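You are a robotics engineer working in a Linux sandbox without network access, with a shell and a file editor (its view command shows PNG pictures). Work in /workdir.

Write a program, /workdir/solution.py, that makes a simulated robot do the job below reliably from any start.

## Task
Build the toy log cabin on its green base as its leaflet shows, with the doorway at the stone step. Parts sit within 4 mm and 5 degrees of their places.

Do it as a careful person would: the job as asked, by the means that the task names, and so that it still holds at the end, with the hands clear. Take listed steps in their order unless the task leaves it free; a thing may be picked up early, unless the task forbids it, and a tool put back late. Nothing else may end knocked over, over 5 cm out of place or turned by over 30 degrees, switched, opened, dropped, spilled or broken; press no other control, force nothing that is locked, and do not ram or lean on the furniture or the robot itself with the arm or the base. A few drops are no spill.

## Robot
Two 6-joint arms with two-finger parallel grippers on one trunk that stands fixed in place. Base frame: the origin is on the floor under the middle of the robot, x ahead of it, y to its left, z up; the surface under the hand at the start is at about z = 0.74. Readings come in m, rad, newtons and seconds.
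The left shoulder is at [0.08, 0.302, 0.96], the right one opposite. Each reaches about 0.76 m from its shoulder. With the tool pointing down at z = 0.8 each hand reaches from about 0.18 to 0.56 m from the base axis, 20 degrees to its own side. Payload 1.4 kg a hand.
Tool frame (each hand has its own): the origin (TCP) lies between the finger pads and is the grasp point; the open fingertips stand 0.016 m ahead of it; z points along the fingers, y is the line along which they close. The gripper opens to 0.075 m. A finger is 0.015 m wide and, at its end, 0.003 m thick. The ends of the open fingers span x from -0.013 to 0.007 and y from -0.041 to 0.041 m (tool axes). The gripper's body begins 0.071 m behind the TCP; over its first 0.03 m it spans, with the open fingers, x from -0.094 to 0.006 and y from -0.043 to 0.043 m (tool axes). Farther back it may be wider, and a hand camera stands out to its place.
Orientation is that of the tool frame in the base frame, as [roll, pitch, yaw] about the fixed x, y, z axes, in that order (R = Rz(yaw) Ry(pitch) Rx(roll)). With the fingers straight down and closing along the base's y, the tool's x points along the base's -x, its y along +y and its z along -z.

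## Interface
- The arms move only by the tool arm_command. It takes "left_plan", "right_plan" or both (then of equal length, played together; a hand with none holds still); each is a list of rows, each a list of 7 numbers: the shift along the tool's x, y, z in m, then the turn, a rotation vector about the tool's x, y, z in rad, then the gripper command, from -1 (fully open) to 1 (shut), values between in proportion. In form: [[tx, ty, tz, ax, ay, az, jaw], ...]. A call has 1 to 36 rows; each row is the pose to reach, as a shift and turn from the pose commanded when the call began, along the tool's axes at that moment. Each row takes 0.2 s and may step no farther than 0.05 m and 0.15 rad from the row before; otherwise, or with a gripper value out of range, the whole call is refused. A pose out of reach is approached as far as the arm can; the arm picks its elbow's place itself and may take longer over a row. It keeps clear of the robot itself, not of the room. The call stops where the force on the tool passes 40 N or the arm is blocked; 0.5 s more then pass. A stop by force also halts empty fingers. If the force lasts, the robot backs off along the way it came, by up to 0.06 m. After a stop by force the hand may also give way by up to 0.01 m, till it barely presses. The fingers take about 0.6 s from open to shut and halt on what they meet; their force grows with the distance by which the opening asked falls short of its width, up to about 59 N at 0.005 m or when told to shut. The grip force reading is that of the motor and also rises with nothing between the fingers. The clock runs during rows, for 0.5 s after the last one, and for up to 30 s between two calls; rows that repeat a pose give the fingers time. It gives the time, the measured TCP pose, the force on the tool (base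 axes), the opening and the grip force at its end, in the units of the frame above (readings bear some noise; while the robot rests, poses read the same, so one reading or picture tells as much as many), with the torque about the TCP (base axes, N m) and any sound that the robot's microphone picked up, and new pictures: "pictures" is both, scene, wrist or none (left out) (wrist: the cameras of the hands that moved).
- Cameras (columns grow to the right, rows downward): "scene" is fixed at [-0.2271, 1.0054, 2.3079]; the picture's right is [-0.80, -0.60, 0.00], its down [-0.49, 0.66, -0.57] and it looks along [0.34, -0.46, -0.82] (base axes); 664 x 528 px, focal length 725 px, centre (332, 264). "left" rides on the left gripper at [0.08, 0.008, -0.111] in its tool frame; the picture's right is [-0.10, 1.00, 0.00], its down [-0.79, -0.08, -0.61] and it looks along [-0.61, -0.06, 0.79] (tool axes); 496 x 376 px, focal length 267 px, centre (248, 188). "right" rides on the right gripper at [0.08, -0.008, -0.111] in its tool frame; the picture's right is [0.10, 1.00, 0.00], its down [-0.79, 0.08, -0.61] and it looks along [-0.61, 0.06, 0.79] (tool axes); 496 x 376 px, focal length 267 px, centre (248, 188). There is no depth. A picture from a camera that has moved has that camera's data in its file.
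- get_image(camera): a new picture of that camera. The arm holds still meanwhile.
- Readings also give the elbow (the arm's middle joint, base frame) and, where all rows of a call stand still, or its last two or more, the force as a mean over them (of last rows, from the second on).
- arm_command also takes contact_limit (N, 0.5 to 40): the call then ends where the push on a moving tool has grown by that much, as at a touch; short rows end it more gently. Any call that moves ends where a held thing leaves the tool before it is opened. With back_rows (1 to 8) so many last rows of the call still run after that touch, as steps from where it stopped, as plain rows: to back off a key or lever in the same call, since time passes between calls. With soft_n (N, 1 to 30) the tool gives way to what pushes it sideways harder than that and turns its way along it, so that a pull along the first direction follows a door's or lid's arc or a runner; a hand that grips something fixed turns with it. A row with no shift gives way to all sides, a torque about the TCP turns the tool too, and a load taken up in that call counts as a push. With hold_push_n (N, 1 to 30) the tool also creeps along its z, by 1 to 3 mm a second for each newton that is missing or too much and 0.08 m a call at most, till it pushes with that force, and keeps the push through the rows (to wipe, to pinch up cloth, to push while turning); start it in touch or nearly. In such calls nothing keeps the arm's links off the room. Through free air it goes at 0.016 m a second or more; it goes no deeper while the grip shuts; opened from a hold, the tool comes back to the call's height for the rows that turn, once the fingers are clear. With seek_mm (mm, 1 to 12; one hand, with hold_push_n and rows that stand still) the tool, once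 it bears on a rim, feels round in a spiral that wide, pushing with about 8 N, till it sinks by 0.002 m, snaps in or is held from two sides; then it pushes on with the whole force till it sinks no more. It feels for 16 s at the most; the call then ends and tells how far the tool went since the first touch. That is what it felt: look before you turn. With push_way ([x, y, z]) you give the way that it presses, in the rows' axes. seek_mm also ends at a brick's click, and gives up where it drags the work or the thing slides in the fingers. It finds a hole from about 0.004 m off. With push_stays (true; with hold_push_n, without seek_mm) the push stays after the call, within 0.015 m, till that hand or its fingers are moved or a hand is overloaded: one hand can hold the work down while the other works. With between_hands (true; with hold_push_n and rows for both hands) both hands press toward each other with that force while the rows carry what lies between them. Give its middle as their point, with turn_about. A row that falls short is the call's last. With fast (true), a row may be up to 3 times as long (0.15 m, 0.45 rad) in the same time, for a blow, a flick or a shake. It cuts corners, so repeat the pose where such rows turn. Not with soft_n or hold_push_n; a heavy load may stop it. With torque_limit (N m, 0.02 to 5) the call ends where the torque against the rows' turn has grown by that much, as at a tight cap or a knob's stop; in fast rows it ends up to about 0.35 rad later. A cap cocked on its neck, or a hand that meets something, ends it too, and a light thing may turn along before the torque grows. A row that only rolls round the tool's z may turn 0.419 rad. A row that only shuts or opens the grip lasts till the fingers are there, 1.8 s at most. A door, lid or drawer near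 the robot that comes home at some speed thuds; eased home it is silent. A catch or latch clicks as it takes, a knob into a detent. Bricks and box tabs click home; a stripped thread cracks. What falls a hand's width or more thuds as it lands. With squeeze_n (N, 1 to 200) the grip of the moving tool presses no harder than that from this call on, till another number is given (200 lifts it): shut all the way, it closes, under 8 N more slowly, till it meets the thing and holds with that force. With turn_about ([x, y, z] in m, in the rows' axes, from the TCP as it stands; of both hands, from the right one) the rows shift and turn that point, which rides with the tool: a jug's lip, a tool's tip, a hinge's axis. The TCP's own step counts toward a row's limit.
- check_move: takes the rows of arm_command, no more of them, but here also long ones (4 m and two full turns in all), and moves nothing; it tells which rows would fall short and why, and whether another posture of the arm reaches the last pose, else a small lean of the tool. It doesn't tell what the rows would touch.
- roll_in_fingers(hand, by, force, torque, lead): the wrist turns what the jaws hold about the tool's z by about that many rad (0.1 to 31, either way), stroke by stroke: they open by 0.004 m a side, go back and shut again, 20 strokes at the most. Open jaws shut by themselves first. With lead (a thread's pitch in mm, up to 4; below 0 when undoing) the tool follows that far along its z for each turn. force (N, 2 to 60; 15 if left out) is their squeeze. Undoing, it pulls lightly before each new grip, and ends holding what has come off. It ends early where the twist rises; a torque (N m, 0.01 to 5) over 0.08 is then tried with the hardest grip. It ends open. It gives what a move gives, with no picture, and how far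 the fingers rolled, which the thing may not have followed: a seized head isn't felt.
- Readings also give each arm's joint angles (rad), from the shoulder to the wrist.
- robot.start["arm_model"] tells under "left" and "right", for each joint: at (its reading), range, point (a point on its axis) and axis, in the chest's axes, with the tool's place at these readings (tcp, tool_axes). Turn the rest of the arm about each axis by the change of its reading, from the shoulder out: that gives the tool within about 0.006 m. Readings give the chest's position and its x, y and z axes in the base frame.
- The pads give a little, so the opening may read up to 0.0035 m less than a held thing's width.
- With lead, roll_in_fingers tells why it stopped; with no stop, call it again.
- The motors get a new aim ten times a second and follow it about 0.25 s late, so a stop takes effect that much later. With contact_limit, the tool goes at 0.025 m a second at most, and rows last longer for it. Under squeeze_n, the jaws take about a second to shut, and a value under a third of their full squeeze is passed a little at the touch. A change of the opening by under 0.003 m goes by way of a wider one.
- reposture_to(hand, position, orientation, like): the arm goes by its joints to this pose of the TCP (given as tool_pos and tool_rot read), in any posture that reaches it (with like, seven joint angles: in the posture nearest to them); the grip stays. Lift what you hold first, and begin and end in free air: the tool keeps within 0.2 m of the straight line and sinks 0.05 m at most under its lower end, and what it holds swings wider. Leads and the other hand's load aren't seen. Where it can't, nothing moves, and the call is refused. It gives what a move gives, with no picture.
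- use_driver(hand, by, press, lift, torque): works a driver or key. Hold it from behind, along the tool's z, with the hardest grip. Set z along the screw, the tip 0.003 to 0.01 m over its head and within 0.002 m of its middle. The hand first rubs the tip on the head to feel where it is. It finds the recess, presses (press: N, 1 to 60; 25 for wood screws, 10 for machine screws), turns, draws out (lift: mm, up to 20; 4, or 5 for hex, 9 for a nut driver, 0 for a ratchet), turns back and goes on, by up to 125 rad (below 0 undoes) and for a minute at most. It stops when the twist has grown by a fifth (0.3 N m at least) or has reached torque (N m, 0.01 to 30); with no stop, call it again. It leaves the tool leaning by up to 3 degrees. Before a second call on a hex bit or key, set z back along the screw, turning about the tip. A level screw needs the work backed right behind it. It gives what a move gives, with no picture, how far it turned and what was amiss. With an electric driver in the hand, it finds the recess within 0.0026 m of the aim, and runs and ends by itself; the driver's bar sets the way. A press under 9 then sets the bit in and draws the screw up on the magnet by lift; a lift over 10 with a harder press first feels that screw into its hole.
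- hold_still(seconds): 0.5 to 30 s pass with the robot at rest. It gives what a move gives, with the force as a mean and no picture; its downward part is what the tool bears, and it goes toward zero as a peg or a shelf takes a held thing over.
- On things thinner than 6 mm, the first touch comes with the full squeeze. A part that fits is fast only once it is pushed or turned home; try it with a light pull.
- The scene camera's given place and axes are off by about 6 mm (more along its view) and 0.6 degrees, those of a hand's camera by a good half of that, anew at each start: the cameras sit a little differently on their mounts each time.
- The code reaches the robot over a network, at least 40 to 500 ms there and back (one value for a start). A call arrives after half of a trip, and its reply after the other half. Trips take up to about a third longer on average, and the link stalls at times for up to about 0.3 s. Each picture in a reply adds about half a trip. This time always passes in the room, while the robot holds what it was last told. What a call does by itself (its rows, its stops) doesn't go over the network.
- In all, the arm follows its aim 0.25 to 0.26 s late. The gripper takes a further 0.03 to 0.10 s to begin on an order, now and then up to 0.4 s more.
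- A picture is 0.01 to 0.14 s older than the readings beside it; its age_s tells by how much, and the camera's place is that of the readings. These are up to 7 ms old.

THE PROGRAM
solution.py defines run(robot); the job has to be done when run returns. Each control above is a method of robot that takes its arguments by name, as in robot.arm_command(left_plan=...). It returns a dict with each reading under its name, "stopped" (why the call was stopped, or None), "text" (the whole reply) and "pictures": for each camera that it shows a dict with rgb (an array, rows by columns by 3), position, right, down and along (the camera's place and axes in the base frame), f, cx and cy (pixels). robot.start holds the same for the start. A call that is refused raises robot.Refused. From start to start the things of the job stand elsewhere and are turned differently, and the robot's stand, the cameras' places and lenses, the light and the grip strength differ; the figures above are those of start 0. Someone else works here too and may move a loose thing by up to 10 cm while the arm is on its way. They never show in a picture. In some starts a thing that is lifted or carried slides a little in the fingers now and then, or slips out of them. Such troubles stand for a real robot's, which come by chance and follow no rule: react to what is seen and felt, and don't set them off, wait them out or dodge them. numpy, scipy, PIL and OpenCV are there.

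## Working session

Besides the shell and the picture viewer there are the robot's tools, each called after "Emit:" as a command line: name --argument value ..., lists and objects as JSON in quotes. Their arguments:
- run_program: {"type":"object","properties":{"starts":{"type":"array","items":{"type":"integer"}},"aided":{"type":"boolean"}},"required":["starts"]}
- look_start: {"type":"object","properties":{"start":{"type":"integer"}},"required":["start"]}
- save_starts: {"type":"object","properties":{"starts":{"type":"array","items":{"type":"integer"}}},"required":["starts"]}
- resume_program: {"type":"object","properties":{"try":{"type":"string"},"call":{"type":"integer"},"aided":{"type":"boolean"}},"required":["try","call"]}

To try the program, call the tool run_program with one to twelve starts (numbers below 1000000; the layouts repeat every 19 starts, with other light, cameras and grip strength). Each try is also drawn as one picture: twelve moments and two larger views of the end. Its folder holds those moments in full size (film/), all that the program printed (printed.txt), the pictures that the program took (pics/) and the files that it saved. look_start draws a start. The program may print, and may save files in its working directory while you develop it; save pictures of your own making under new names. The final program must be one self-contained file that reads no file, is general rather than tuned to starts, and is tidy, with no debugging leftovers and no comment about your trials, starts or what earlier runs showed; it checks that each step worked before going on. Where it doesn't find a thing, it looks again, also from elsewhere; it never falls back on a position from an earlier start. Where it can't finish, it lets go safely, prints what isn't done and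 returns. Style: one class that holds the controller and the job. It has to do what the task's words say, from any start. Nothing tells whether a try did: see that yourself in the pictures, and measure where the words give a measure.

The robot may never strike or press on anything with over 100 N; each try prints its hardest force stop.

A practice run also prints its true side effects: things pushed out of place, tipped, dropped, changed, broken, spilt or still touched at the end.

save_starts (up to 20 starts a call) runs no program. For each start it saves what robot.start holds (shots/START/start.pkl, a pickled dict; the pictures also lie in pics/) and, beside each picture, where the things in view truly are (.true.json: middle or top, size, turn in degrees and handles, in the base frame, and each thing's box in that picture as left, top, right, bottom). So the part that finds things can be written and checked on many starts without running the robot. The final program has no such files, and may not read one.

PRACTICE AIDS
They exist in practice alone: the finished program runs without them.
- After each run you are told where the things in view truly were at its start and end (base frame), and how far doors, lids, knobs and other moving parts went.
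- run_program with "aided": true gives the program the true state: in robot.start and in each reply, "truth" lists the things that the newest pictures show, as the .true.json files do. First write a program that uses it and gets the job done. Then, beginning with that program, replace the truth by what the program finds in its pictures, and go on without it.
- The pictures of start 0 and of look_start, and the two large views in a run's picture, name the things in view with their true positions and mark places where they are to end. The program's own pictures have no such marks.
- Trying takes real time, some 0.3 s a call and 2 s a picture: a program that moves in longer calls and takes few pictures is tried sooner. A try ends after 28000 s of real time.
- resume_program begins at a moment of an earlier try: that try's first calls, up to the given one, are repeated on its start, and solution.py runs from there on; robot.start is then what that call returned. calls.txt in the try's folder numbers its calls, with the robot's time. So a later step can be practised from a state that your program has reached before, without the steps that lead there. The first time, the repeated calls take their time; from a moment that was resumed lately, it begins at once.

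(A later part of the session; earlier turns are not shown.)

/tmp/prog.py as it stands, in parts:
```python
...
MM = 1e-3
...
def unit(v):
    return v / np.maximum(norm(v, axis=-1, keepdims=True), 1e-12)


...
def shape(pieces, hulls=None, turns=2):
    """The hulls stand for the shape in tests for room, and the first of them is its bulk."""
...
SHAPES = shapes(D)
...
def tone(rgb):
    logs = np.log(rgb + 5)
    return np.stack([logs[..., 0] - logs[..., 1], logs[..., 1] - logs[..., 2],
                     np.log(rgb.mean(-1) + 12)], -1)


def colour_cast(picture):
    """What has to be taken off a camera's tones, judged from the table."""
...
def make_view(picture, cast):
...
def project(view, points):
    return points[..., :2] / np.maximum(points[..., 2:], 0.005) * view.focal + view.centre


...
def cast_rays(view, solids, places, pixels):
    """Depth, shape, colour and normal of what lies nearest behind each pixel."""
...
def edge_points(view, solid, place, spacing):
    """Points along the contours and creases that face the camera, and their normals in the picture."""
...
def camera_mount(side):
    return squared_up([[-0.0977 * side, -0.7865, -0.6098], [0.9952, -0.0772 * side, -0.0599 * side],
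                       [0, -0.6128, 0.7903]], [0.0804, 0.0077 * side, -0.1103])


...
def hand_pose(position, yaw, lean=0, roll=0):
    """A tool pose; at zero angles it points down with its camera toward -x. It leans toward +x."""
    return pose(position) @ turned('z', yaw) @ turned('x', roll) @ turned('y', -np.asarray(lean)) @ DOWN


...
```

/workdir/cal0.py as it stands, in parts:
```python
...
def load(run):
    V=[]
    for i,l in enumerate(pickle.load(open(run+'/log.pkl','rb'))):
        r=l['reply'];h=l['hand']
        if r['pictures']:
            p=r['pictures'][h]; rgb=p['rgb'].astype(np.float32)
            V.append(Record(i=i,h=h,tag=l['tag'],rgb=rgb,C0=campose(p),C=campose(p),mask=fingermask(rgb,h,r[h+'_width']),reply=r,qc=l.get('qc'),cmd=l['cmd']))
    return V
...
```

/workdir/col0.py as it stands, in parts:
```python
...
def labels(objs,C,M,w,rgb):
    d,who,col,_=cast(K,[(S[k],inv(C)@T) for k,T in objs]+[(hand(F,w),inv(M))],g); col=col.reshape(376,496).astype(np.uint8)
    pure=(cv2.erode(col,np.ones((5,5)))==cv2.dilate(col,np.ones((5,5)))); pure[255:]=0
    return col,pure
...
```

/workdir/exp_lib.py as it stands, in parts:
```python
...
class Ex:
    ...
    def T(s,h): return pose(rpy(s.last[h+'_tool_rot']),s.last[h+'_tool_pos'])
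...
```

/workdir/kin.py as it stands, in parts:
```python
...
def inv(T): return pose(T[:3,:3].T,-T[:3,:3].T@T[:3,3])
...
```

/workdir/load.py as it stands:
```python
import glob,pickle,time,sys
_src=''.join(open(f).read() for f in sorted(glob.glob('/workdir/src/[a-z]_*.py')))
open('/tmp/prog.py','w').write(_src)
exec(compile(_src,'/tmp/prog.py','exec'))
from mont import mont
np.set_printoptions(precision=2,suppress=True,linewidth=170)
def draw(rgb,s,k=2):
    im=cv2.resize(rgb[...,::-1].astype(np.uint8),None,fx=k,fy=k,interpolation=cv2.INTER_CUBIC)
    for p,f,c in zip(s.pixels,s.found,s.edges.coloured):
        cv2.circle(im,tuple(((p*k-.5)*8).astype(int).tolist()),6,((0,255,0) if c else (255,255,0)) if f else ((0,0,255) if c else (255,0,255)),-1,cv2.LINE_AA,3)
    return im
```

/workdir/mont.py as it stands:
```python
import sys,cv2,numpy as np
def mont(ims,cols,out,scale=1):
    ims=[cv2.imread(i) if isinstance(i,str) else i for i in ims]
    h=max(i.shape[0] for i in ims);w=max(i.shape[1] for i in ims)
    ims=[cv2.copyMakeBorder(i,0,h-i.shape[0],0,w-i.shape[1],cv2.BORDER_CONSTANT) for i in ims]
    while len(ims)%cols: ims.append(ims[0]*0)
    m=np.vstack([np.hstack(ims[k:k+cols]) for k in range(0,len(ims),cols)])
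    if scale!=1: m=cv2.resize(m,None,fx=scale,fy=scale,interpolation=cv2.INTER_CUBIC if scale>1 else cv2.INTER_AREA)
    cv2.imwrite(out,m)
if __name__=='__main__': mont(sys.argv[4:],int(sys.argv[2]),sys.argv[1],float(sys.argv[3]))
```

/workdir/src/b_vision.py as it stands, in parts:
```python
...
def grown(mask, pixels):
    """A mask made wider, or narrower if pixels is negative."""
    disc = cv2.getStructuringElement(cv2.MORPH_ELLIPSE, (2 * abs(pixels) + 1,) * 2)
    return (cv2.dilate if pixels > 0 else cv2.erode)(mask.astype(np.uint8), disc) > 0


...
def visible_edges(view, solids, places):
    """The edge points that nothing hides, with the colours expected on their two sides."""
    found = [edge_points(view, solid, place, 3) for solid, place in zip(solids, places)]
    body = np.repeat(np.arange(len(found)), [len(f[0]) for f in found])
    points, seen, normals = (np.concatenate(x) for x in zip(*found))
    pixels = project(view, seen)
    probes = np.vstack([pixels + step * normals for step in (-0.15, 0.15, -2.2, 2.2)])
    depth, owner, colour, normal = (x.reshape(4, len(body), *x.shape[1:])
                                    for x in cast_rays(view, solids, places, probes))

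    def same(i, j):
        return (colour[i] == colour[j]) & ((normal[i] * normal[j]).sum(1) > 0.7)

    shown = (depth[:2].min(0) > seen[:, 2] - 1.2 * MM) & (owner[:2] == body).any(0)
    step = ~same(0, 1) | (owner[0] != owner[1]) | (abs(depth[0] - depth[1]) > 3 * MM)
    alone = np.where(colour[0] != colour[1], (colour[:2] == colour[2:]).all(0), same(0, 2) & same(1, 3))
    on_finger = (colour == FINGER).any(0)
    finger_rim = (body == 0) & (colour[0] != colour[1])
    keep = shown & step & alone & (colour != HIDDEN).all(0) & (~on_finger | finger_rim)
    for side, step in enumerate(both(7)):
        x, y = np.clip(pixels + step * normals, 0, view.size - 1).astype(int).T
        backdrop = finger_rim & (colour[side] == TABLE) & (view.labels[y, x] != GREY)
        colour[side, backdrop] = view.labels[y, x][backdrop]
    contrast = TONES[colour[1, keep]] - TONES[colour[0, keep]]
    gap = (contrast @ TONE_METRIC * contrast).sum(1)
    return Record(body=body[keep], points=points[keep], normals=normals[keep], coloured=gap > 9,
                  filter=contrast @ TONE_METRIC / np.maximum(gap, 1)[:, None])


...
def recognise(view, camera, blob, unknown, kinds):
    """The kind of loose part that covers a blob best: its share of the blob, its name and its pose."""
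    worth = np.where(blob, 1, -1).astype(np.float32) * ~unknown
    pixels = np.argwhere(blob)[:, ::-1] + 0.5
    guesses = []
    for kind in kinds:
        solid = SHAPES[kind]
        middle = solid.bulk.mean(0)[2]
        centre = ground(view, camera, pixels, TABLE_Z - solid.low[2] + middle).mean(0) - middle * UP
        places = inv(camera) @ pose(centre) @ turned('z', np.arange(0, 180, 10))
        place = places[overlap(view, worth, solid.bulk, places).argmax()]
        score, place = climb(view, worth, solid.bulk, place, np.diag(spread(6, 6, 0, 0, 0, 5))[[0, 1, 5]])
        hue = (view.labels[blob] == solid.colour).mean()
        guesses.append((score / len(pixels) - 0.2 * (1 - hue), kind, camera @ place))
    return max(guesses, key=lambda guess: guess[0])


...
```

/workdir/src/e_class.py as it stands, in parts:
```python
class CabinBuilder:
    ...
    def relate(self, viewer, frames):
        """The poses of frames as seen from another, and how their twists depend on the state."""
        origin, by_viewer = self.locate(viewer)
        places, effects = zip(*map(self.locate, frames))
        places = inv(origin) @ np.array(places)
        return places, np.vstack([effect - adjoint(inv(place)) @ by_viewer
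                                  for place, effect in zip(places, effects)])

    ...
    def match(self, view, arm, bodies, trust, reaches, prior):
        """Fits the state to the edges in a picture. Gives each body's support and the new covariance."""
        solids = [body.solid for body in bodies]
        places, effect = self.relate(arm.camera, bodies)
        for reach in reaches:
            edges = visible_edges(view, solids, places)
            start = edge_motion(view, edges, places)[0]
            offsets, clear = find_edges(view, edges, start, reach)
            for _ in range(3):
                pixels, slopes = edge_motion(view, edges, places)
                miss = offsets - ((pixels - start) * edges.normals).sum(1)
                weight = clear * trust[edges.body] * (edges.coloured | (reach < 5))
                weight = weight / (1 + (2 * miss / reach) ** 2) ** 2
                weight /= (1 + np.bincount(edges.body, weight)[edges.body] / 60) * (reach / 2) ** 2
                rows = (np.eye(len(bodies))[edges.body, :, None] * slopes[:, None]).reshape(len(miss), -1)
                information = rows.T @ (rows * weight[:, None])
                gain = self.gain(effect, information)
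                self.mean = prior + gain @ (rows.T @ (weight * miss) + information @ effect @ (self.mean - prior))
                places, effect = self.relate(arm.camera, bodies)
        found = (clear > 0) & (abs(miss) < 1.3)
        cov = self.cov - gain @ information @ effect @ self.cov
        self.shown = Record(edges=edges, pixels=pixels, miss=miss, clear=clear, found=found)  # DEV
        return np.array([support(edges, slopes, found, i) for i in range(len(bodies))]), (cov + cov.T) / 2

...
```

View /workdir/v/a.png

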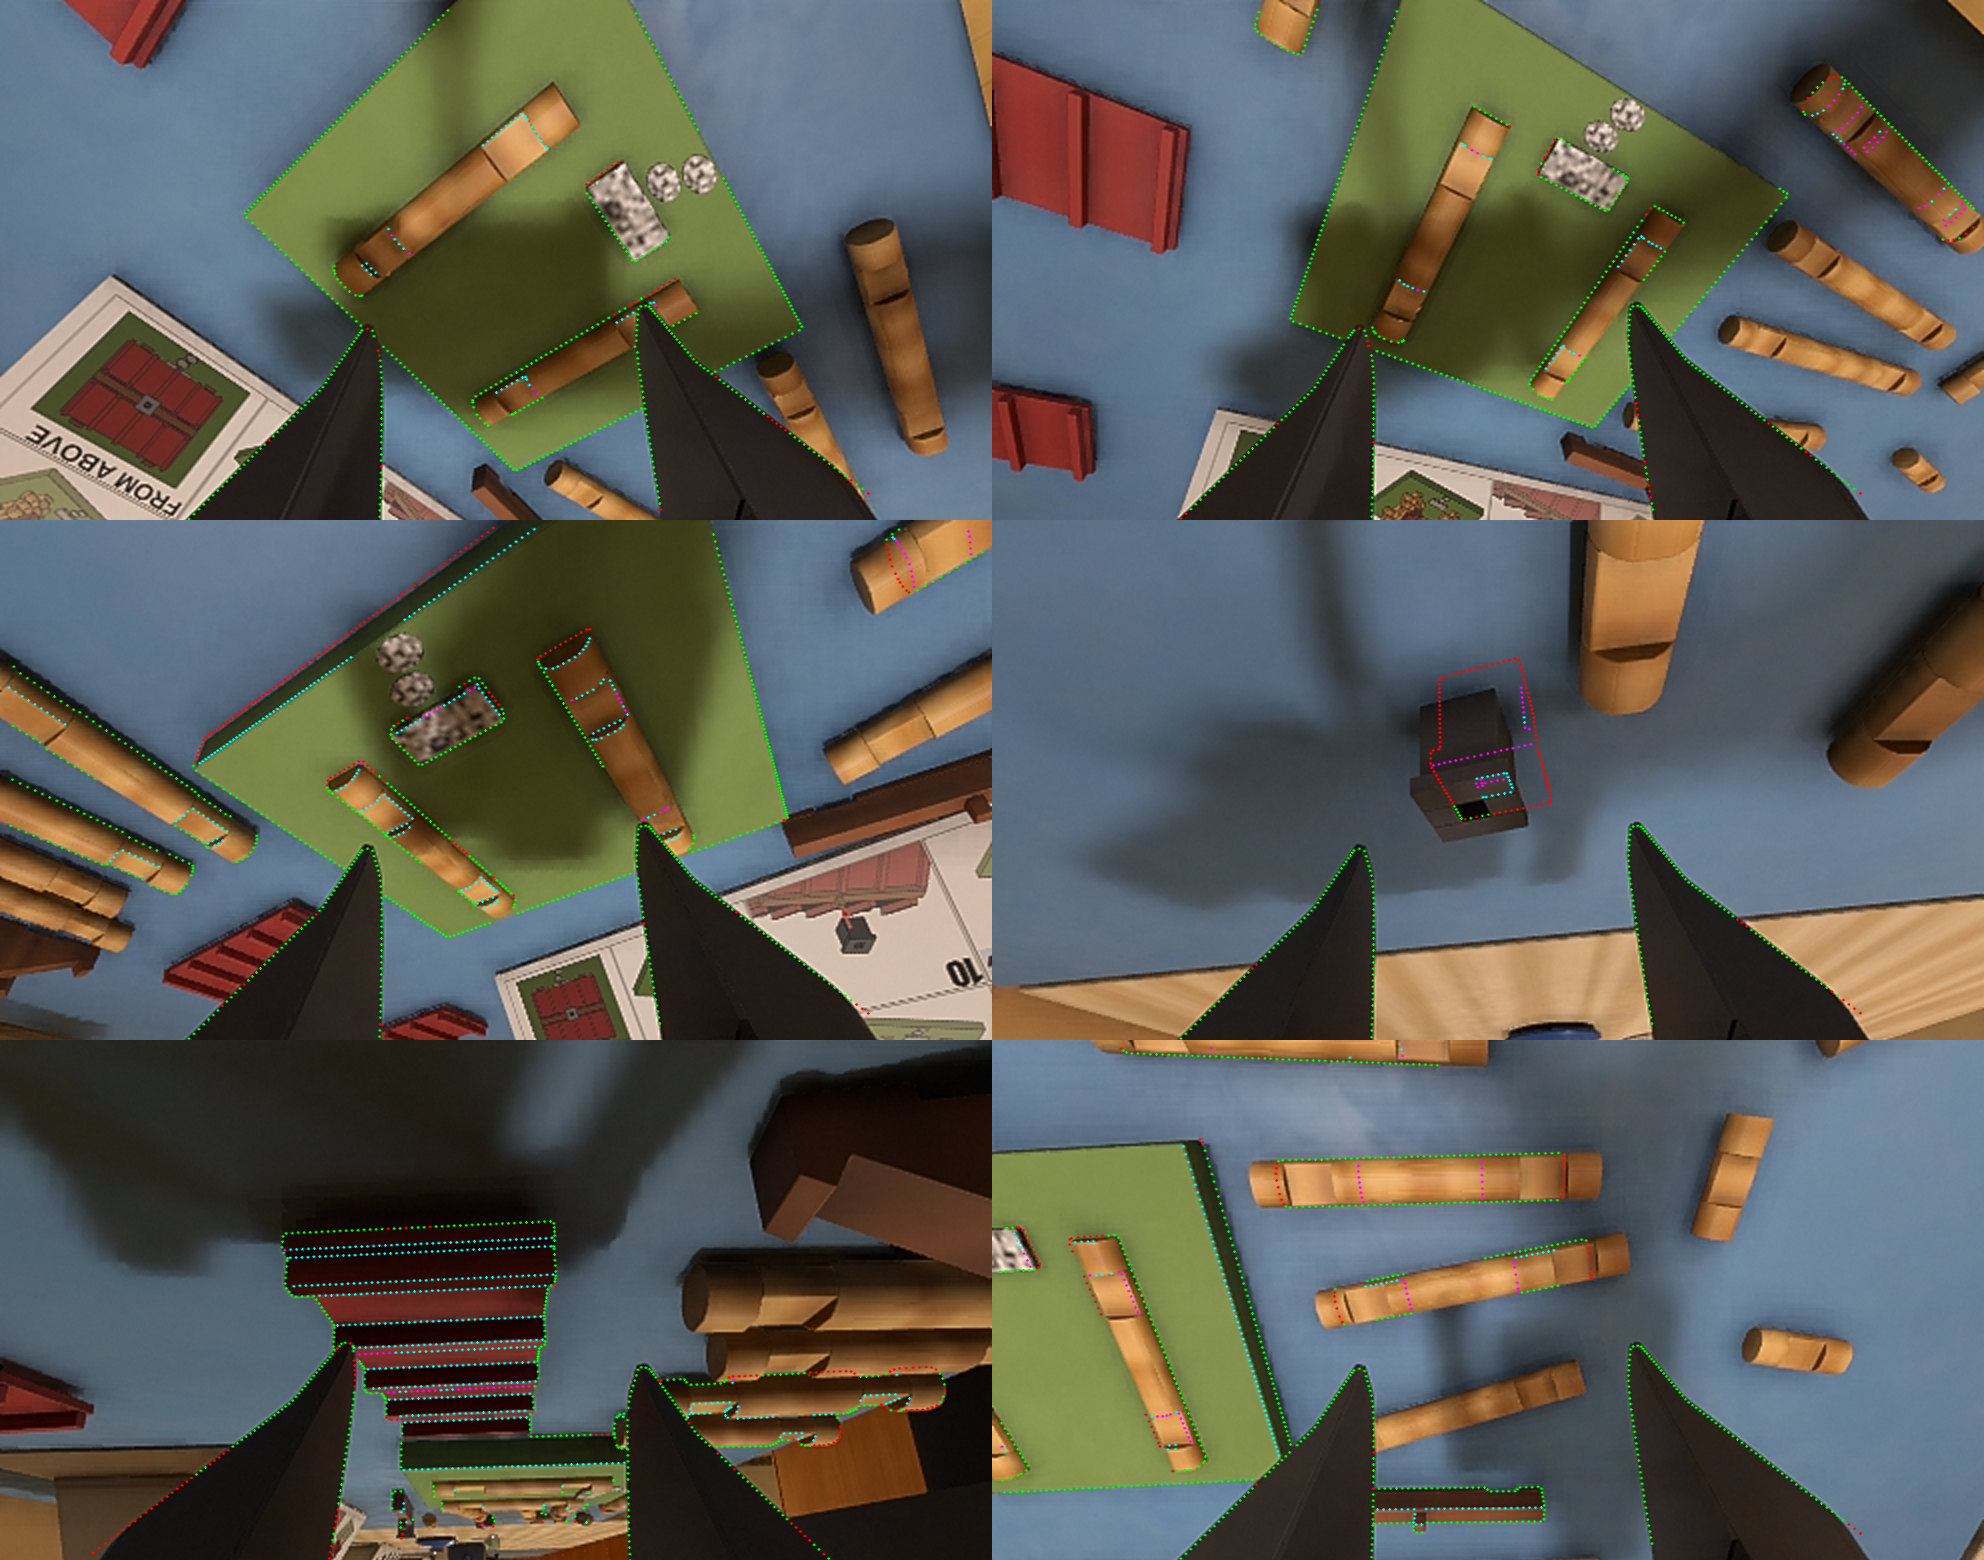

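```bash
cd /workdir; cat > t3.py <<'E'
from load import *
view=Record(focal=267.3,centre=np.array([248,188.]),size=np.array([496,376]),labels=np.zeros((376,496),np.uint8))
cam=hand_pose((0.0,0,.12),30)@camera_mount(1); pl=inv(cam)
S=SHAPES['base']
pts,seen,n=edge_points(view,S,pl,3); px=project(view,seen)
probes=np.vstack([px+s*n for s in(-.15,.15,-2.2,2.2)])
d,o,c,nn=(x.reshape(4,len(px),*x.shape[1:]) for x in cast_rays(view,[S],[pl],probes))
m=(abs(pts[:,1])<.02)&(abs(pts[:,0])<.07)&(pts[:,2]<.026)&(pts[:,2]>.0195)
print(np.c_[pts[m]*1000,c.T[m],(d.T[m]-seen[m,2:])*1000][::3])
E
python3 t3.py
```

```text
[[-44.6  -19.13  23.45   2.     1.     2.     1.    -1.01   3.11  -5.     3.8 ]
 [-44.6  -12.76  23.45   2.     1.     2.     1.    -1.02   3.14  -5.06   3.84]
 [-44.6   -6.38  23.45   2.     1.     2.     1.    -1.04   3.17  -5.12   3.88]
 [-44.6    0.    23.45   2.     1.     2.     1.    -1.06   3.19  -5.19   3.92]
 [-44.6    6.38  23.45   2.     1.     2.     1.    -1.08   3.22  -5.25   3.96]
 [-44.6   12.76  23.45   2.     1.     2.     1.    -1.1    3.25  -5.32   4.01]
 [-44.6   19.13  23.45   2.     1.     2.     1.    -1.11   3.28  -5.39   4.05]
 [-65.5  -15.38  21.72   1.     2.     1.     2.     1.39  -0.68   0.79  -3.32]
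 [-65.5   -9.23  21.72   1.     2.     1.     2.     1.4   -0.7    0.8   -3.36]
 [-65.5   -3.07  21.72   1.     2.     1.     2.     1.42  -0.71   0.8   -3.41]
 [-65.5    3.08  21.72   1.     2.     1.     2.     1.43  -0.72   0.8   -3.45]
 [-65.5    9.23  21.72   1.     2.     1.     2.     1.44  -0.73   0.8   -3.5 ]
 [-65.5   15.38  21.72   1.     2.     1.     2.     1.45  -0.75   0.8   -3.54]
 [ 44.69 -19.57  20.     1.     2.     1.     2.    -0.08  -0.29  -1.24  -3.12]
 [ 44.69 -11.74  20.     1.     2.     1.     2.    -0.09  -0.29  -1.26  -3.16]
 [ 44.69  -3.91  20.     1.     2.     1.     2.    -0.09  -0.3   -1.28  -3.21]
 [ 44.69   3.91  20.     1.     2.     1.     2.    -0.09  -0.3   -1.3   -3.25]
 [ 44.69  11.74  20.     1.     2.     1.     2.    -0.09  -0.31  -1.32  -3.29]
 [ 44.69  19.57  20.     1.     2.     1.     2.    -0.09  -0.31  -1.34  -3.34]]
```

```bash
cd /workdir; python3 - <<'E'
s=open('src/b_vision.py').read()
s=s.replace('''    shown = (depth[:2].min(0) > seen[:, 2] - 1.2 * MM) & (owner[:2] == body).any(0)
''','''    ahead = seen[:, 2] - depth[:2]
    shown = (ahead * abs((normal[:2] * unit(seen)).sum(-1)) < 0.4 * MM).all(0) & (owner[:2] == body).any(0)
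''')
s=s.replace('''coloured=gap > 9,
''','''coloured=gap > 9,
                  outward=(1.0 * (owner[0] == body) - (owner[1] == body))[keep],
''')
s=s.replace('''    worth = np.where(blob, 1, -1).astype(np.float32) * ~unknown
''','''    worth = (blob - 1.0 * ~grown(blob, 1)).astype(np.float32) * ~unknown
''')
s=s.replace("score / len(pixels) - 0.2 * (1 - hue)","score / len(pixels) - 0.1 * (1 - hue)")
open('src/b_vision.py','w').write(s)

s=open('src/e_class.py').read()
a=s.index("                rows = (np.eye(len(bodies))"); b=s.index("                places, effect = self.relate(arm.camera, bodies)\n        found")
s=s[:a]+'''                information, pull = normal_equations(edges, slopes, miss, weight, len(bodies))
                gain = self.gain(effect, information)
                self.mean = prior + gain @ (pull + information @ effect @ (self.mean - prior))
'''+s[b:]
open('src/e_class.py','w').write(s)
E
cat >> src/b_vision.py <<'E'


def normal_equations(edges, slopes, miss, weight, count):
    """Least squares for the twists of all bodies. Blur may make each outline a little fat or thin."""
    information, pull = np.zeros((count, 6, count, 6)), np.zeros((count, 6))
    terms = np.c_[slopes, miss, edges.outward]
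    for body in range(count):
        mine = edges.body == body
        sums = terms[mine].T @ (terms * weight[:, None])[mine]
        sums -= np.outer(sums[7], sums[7]) / (sums[7, 7] + 0.25 ** -2)
        information[body, :, body], pull[body] = sums[:6, :6], sums[:6, 6]
    return information.reshape(6 * count, -1), pull.ravel()
E
python3 t2.py | cut -c1-260;  python3 -c "
from load import *
ims=pickle.load(open('/tmp/ims.pkl','rb')); mont([ims[i] for i in (12,13,14,28,42,31)],2,'v/a.png')"
```

```text
1 left jaw 2.3s [-8.46 -0.12 -1.58  0.33 -2.73 -0.1 ] 2 han:0.61/0.0 bas:0.98/0.0 new:medium log/0.92 new:medium log/0.93 [0.56 0.99 0.99]
2 left jaw 0.6s [-0.39 -0.03  0.12  0.09 -0.17  0.07] 2 han:0.87/0.0 bas:0.98/0.0 med:1.0/0.0 med:0.98/0.0
3 left jaw 0.5s [ 0.38 -0.1   0.17  0.08  0.08  0.02] 2 han:0.86/0.0 bas:0.98/0.0 med:0.99/0.0 med:0.99/0.0
4 left jaw 0.6s [-0.02 -0.14  0.01  0.06 -0.    0.06] 2 han:0.78/0.0 bas:0.98/0.0 med:0.98/0.0 med:0.99/0.0
5 left jaw 0.5s [ 0.04  0.14 -0.15 -0.07  0.07 -0.08] 2 han:0.45/0.0 bas:0.98/0.0 med:0.98/0.0 med:0.99/0.0
6 left jaw 0.5s [-0.05  0.03 -0.18  0.01 -0.09  0.02] 2 han:0.65/0.0 bas:0.98/0.0 med:0.98/0.0 med:0.99/0.0
7 left base 0.6s [ 1.23  2.66 -1.05  0.05  0.31  0.46] 2 han:0.82/0.0 bas:0.94/0.0 med:0.94/0.0 med:1.0/0.0
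8 left base 0.6s [ 0.15  2.86  0.47 -0.35 -0.63 -0.89] 2 han:0.87/0.0 bas:0.84/0.0 med:0.99/0.0
9 left base 0.6s [ 0.2  -0.41 -0.96 -0.19 -0.03 -0.37] 2 han:0.68/0.0 bas:0.96/0.0 med:0.97/0.0 med:0.99/0.0
10 left base 0.6s [ 0.84  1.29 -0.86 -0.28  0.17 -0.21] 2 han:0.83/0.0 bas:0.76/0.0 med:0.92/0.0 med:0.96/0.01
11 left base 0.6s [ 1.22  0.26  1.31 -0.21  0.17  0.12] 2 han:0.66/0.0 bas:0.76/0.0 med:0.98/0.0 med:0.99/0.0
12 left base 1.0s [-0.96  0.97 -0.05 -0.07 -0.36 -0.12] 3 han:0.84/0.0 bas:0.87/0.0 new:long log/0.89 new:roof panel/0.28 new:chimney/0.38 [0.8 0.5]
13 left base 1.0s [-1.22 -1.33  1.33  0.43 -0.25  0.09] 5 han:0.82/0.0 bas:0.91/0.0 med:1.0/0.0 lon:0.73/0.01 new:medium log/0.89 new:long log/0.89 [0.74 0.81 0.99]
14 left base 0.6s [ 0.64 -1.12 -1.66  0.25 -0.    0.01] 5 han:0.82/0.0 bas:0.35/0.01 med:1.0/0.0 med:1.0/0.0 lon:0.91/0.0
15 left base 0.6s [-4.29 -0.35 -0.03  0.09 -1.01  0.63] 5 han:0.81/0.0 bas:0.89/0.0 med:1.0/0.0 med:1.0/0.0
16 left small 0.6s [ 3.85 -0.38  0.11  0.08  0.84  0.11] 5 han:0.78/0.0 bas:0.96/0.0 med:0.99/0.0 med:0.97/0.0 lon:0.94/0.01
17 left small 0.6s [-1.63  0.89  0.59 -0.22 -0.32  0.07] 5 han:0.82/0.0 bas:0.9/0.0 med:1.0/0.0 med:0.99/0.0
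18 left small 0.6s [-0.8  -0.76  0.33  0.05 -0.13 -1.1 ] 5 han:0.82/0.0 bas:0.88/0.0 med:1.0/0.0 med:0.99/0.0
19 left small 0.7s [ 1.59 -0.58 -1.21  0.08  0.3  -0.26] 5 han:0.74/0.0 bas:0.86/0.0 med:0.99/0.0 med:1.0/0.0 lon:0.95/0.0
20 left small 0.6s [ 0.88  0.46 -0.36 -0.09  0.17  0.52] 5 han:0.56/0.0 bas:0.98/0.0 med:0.96/0.0 med:0.99/0.0
21 left small 0.6s [-1.43  0.01 -0.27  0.   -0.31  0.21] 5 han:0.81/0.0 bas:0.91/0.0 med:1.0/0.0 med:0.99/0.0
22 left small 0.6s [-1.02 -0.06  0.22  0.   -0.18 -0.5 ] 5 han:0.82/0.0 bas:0.88/0.0 med:1.0/0.0 med:0.98/0.0
23 left small 0.6s [ 0.53 -0.72  0.23  0.1   0.13 -0.07] 5 han:0.75/0.0 bas:0.94/0.0 med:1.0/0.0 med:0.99/0.0
24 left parts 0.8s [-0.66 -0.8  -1.22  0.03 -0.15  0.07] 6 han:0.67/0.0 bas:0.78/0.0 new:ridge beam/0.94 new:chimney/-7.78 [0.67 0.97]
25 left parts 0.6s [ 1.88  1.42 -0.17 -0.34  0.25 -1.45] 6 han:0.33/0.0 bas:0.39/0.02 lon:0.56/0.0 rid:0.97/0.0
26 left parts 0.5s [-0.26 -0.3   0.57  0.11 -0.17  0.85] 6 han:0.52/0.0 lon:0.23/0.0 rid:0.96/0.0
27 left parts 0.5s [ 1.86  1.5  -0.58 -0.26  0.32 -0.65] 6 han:0.74/0.0 bas:0.62/0.01 rid:0.98/0.0 new:chimney/-4.62
28 left parts 0.5s [-3.12  0.55 -5.67 -0.2  -0.79 -0.09] 7 han:0.71/0 new:chimney/0.86 [0.71 0.81]
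29 left parts 0.4s [ 0.37  1.59  1.39 -0.26  0.14  0.09] 7 han:0.71/0.0 chi:0.12/0.4
30 left parts 0.4s [ 0.72  0.6  -0.35 -0.06  0.09  0.18] 7 han:0.34/0.0 chi:0.12/0.14 new:chimney/0.0
31 left parts 1.2s [-4.02  0.19  0.34  0.01 -0.76 -0.11] 9 han:0.83/0.0 bas:0.87/0.01 lon:0.63/0.06 med:0.63/0.0 lon:0.95/0.0 rid:1.0/0.0 new:short log/0.96 new:short log/0.93 [0.83 1.   0.98]
32 left parts 0.6s [ 0.12 -2.83  0.33  0.25  0.09  0.48] 9 han:0.83/0.0 lon:0.94/0.0 rid:0.99/0.0 chi:0.56/0.22 sho:1.0/0.0 sho:0.99/0.0
34 right jaw 1.2s [-2.96 -7.4   1.93 -0.11  1.08  0.67] 10 han:0.66/0.0 bas:0.82/0.0 lon:0.57/0.02 med:0.77/0.0 lon:0.99/0.01 rid:0.99/0.01 chi:0.79/0.33 sho:0.96/0.0 new:roof panel/0.24 new:short log/0.83 [0.66 1.  ]
35 right jaw 0.9s [ 0.51 -0.2   0.72  0.05  0.06 -0.07] 10 han:0.59/0.0 bas:0.83/0.0 lon:0.6/0.02 med:0.82/0.0 lon:1.0/0.01 rid:0.96/0.01 sho:1.0/0.0 sho:1.0/0.0 new:roof panel/0.26
36 right jaw 0.9s [-0.05 -0.12  0.04 -0.07 -0.04 -0.12] 10 han:0.74/0.0 bas:0.83/0.0 lon:0.6/0.02 med:0.83/0.0 lon:1.0/0.01 rid:0.95/0.01 sho:1.0/0.0 sho:1.0/0.0 sho:1.0/0.0 new:roof panel/0.26
37 right jaw 1.0s [ 0.23 -0.04 -0.06 -0.07  0.04 -0.13] 10 han:0.75/0.0 bas:0.81/0.0 lon:0.6/0.02 med:0.82/0.0 lon:0.99/0.01 rid:1.0/0.01 sho:0.97/0.01 sho:1.0/0.0 sho:1.0/0.0 new:roof panel/0.27
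38 right jaw 1.0s [-0.14 -0.06 -0.09  0.03 -0.02  0.03] 10 han:0.25/0.0 bas:0.81/0.0 lon:0.6/0.02 med:0.84/0.0 lon:0.99/0.01 rid:1.0/0.02 sho:0.95/0.01 sho:1.0/0.0 sho:1.0/0.0 new:roof panel/0.26
39 right jaw 0.9s [ 0.53 -0.09  0.11 -0.02  0.13  0.03] 10 han:0.37/0.0 bas:0.81/0.0 lon:0.52/0.02 med:0.66/0.0 lon:0.99/0.01 rid:0.96/0.01 chi:0.79/0.33 sho:1.0/0.0 sho:1.0/0.0 new:roof panel/0.22
40 right base 0.8s [-2.81 -1.16 -2.06  0.22 -0.82  0.2 ] 10 han:0.79/0.0 bas:0.81/0.0 lon:0.47/0.02 med:0.83/0.0 rid:0.91/0.01 sho:1.0/0.01 sho:1.0/0.0
41 right base 0.8s [ 2.87 -0.42  1.89 -0.36  0.3  -0.65] 10 han:0.7/0.0 bas:0.93/0.0 lon:1.0/0.0 med:0.85/0.0 lon:1.0/0.01 rid:1.0/0.02
42 right base 0.9s [ 1.52 -0.74  0.7   0.4  -0.28 -0.71] 10 han:0.81/0.0 bas:0.88/0.0 med:1.0/0.0 med:0.44/0.0 lon:0.97/0.01 rid:0.99/0.02 chi:0.85/0.18
43 right base 0.8s [ 0.05  1.27 -1.26 -0.45 -0.39 -0.76] 10 han:0.74/0.0 bas:0.98/0.0 med:1.0/0.0 med:0.98/0.0 lon:0.97/0.01 rid:0.97/0.0
44 right base 1.0s [ 0.15 -2.4  -2.15  0.47 -0.02  0.82] 10 han:0.9/0.0 bas:0.74/0.0 lon:0.45/0.01 med:0.66/0.0 rid:1.0/0.02 sho:0.93/0.07 sho:1.0/0.0
45 right parts 0.9s [-4.03  0.61 -0.36  0.14 -0.7   0.32] 11 han:0.73/0.0 bas:0.96/0.02 new:roof panel/0.97 [0.73 1.  ]
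46 right parts 0.7s [-0.61 -1.33 -1.05  0.26 -0.31  0.74] 11 han:0.78/0.0 med:0.68/0.0 med:0.81/0.0 roo:0.93/0.0 new:chimney/0.0 new:chimney/-1.95
47 right parts 1.1s [ 1.42 -0.43 -0.47 -0.03  0.52 -0.32] 11 han:0.24/0.0 bas:0.57/0.03 med:0.67/0.0 med:0.4/0.0 lon:0.94/0.13 med:1.0/0.05 lon:1.0/0.04 rid:0.95/0.01 chi:0.99/0.04 sho:0.99/0.0 sho:0.98/0.0 sho:0.98/0.0 roo:0.9/0.0
48 right parts 1.0s [ 0.28 -3.27 -1.13  0.56  0.49 -0.43] 11 han:0.37/0.0 bas:0.66/0.02 med:0.46/0.0 med:0.24/0.0 lon:0.89/0.0 med:1.0/0.0 lon:1.0/0.0 rid:0.98/0.01 chi:1.0/0.0 sho:0.98/0.0 sho:1.0/0.0 sho:1.0/0.0 roo:0.8/0.0
49 right parts 0.4s [-0.   -0.   -0.01  0.    0.01 -0.01] 11 han:0.75/0 new:chimney/0.0
50 right parts 0.4s [-0.01 -0.   -0.03  0.    0.01 -0.01] 11 han:0.71/0 new:chimney/-8.52
51 right parts 0.6s [ 1.31 -0.13  0.84 -0.3   0.36  0.38] 12 han:0.68/0 new:gable/0.89 [0.68 0.97]
52 right parts 0.5s [-0.14 -1.11  1.21  0.29 -0.02  0.2 ] 12 han:0.67/0.0 gab:0.99/0.0
53 right parts 0.7s [-1.23  0.62 -0.18 -0.14 -0.31 -0.11] 12 han:0.78/0.0 bas:0.49/0.01 med:1.0/0.0 med:0.99/0.0 roo:0.98/0.0 gab:0.98/0.0
base [383. 117. 740.] -90.0
medium log [266. -32. 749.] -3.6
medium log [265. -98. 749.] 4.4
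long log [239. 292. 749.] 85.5
medium log [300. 333. 749.] 88.5
long log [352. 350. 749.] 97.9
ridge beam [504. 308. 740.] 87.2
chimney [519. 532. 740.] 98.9
short log [307. 481. 750.] 169.7
short log [403. 537. 749.] 78.5
short log [240. 537. 749.] 111.8
roof panel [ 428. -146.  740.] 93.4
gable [ 269. -376.  740.] 23.6
[('cabin base', [0.365, 0.115, 0.756], -90.0), ('short log', [0.232, 0.533, 0.75], 112.0), ('short log', [0.299, 0.477, 0.75], 170.0), ('long log', [0.231, 0.28, 0.75], -95.0), ('medium log', [0.258, -0.033, 0.75], -4.0), ('medium log', [0.257, -0.1, 0.75], 4.
```

View /workdir/v/a.png

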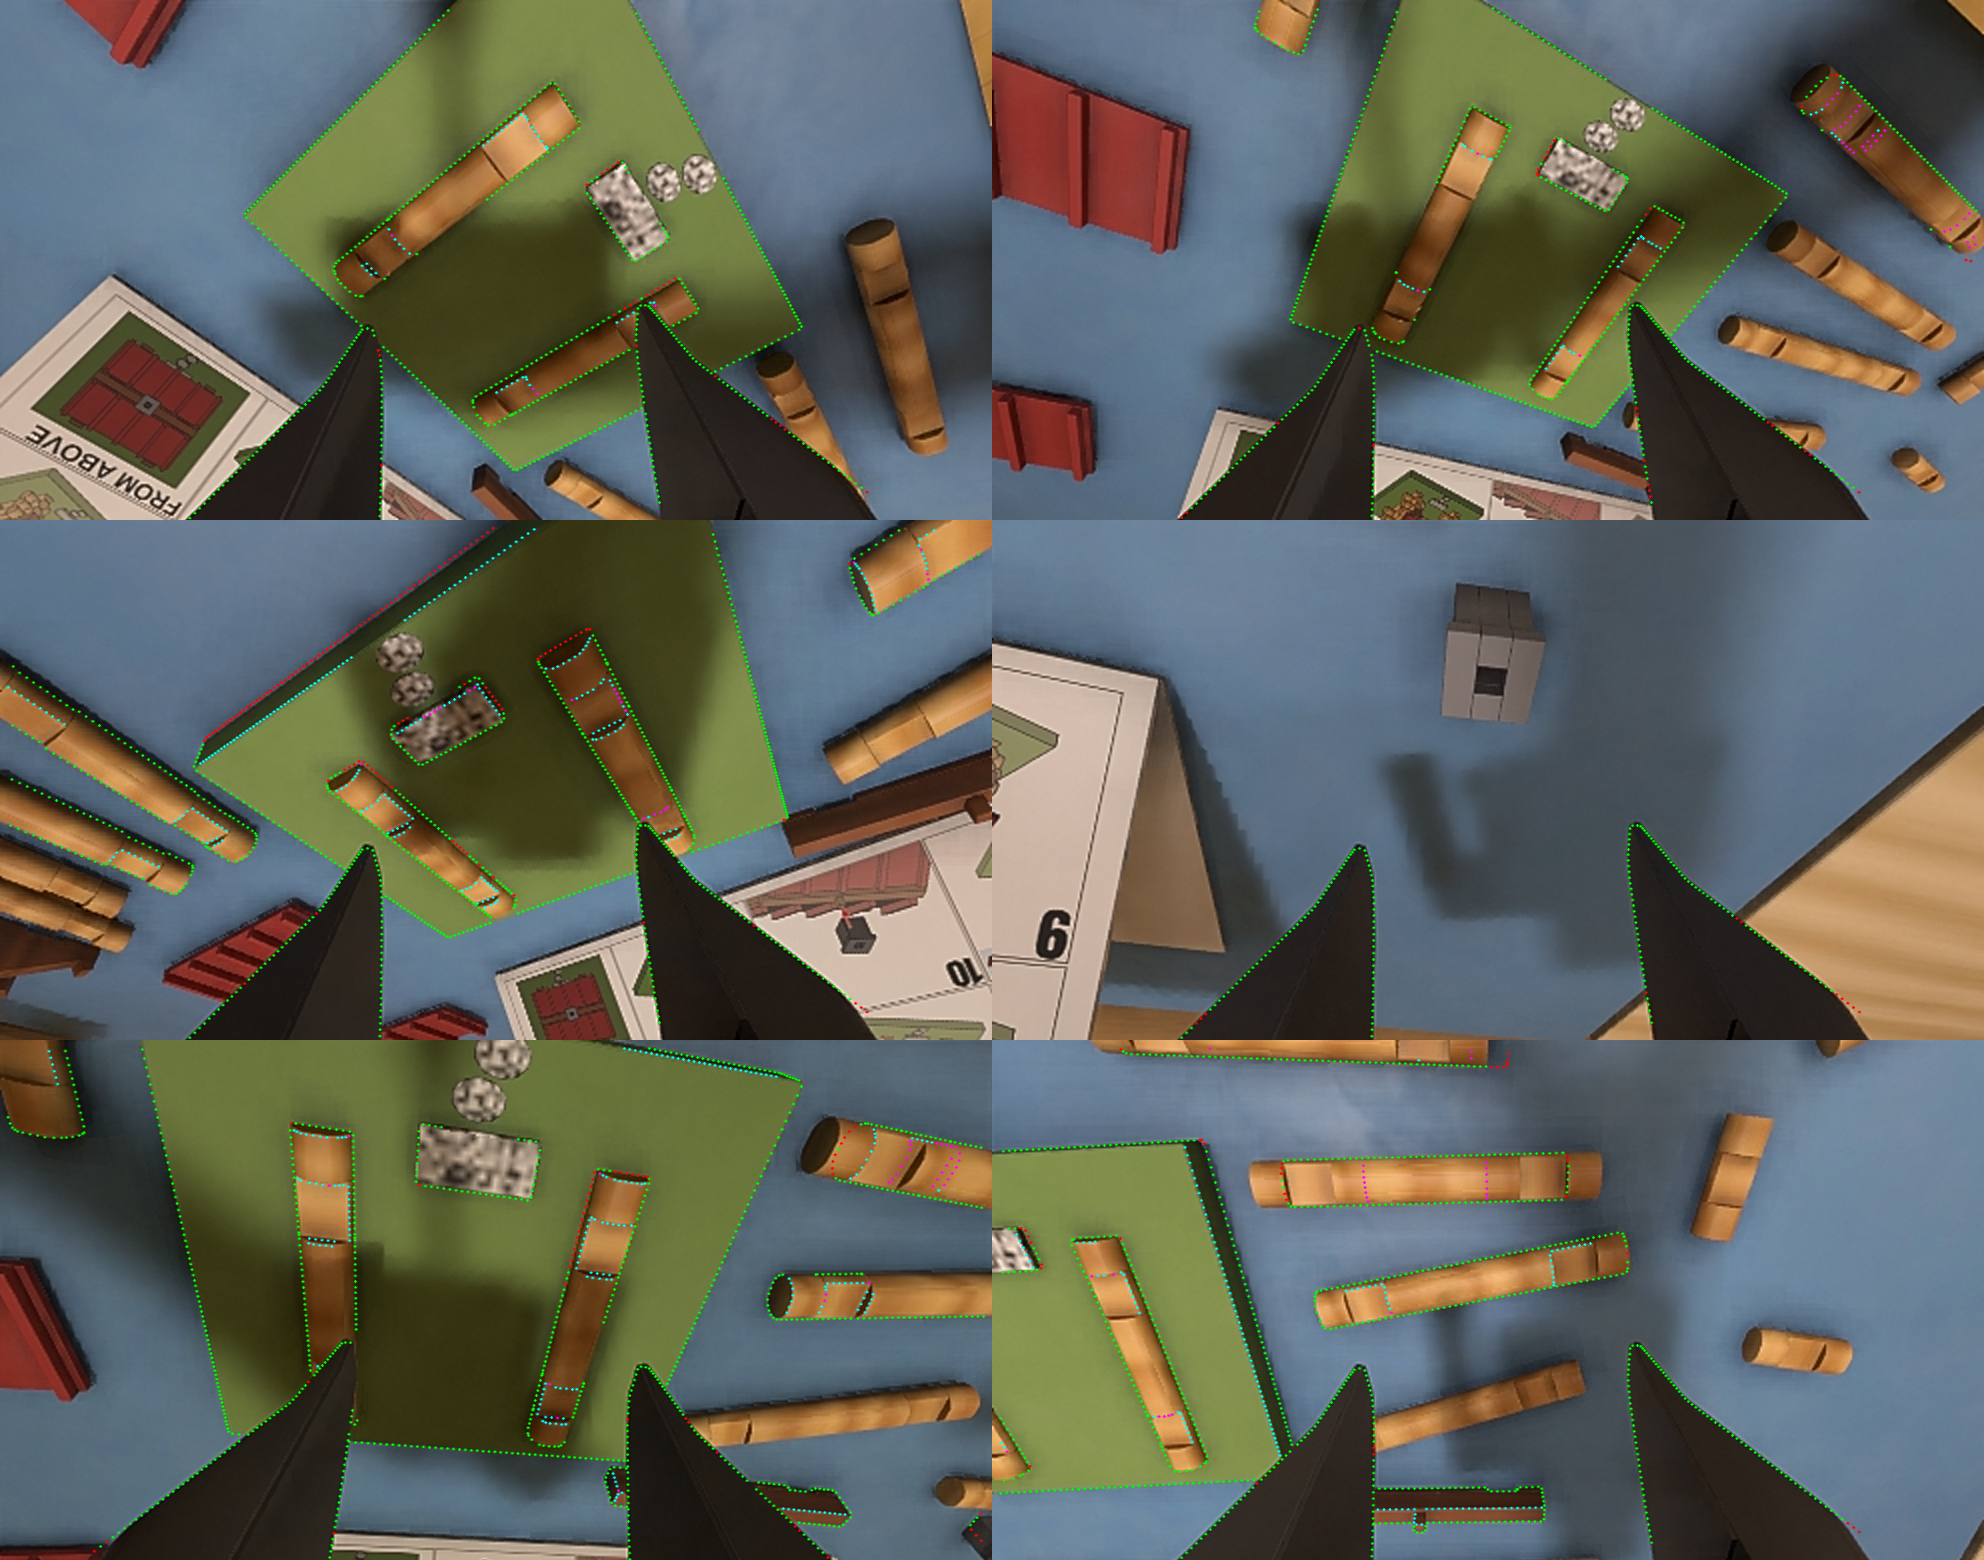

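```bash
cd /workdir; cat >> load.py <<'E'
PAL=np.array([(200,120,60),(0,200,0),(0,200,255),(0,70,150),(0,0,255),(128,128,128)],np.uint8)
E
cat > t3.py <<'E'
from load import *
st=pickle.load(open('shots/9/start.pkl','rb')); L=pickle.load(open('runs/006_start9/log.pkl','rb'))
ims=[]
for i in (13,14,42,47,29,52):
    h=L[i]['hand']; p=L[i]['reply']['pictures'][h]; v=make_view(p,colour_cast(st['pictures'][h]))
    ims+=[np.uint8(255*(p['rgb'][:250,:,::-1]/255.)**.6),PAL[v.labels[:250]]]
    if i==13:
        for x,y in[(410,42),(395,122),(440,30),(470,60),(420,70)]: print(v.rgb[y,x],tone(cv2.GaussianBlur(v.rgb,(0,0),.7))[y,x]-colour_cast(st['pictures'][h]))
mont(ims,4,'v/a.png')
E
python3 t3.py
```

```text
[45. 33. 20.] [ 0.3   0.5  -1.24]
[45. 31. 10.] [ 0.36  0.99 -1.28]
[40. 43. 44.] [-0.05  0.03 -0.99]
[51. 51. 50.] [ 0.01  0.07 -0.86]
[35. 30. 26.] [ 0.14  0.18 -1.07]
```

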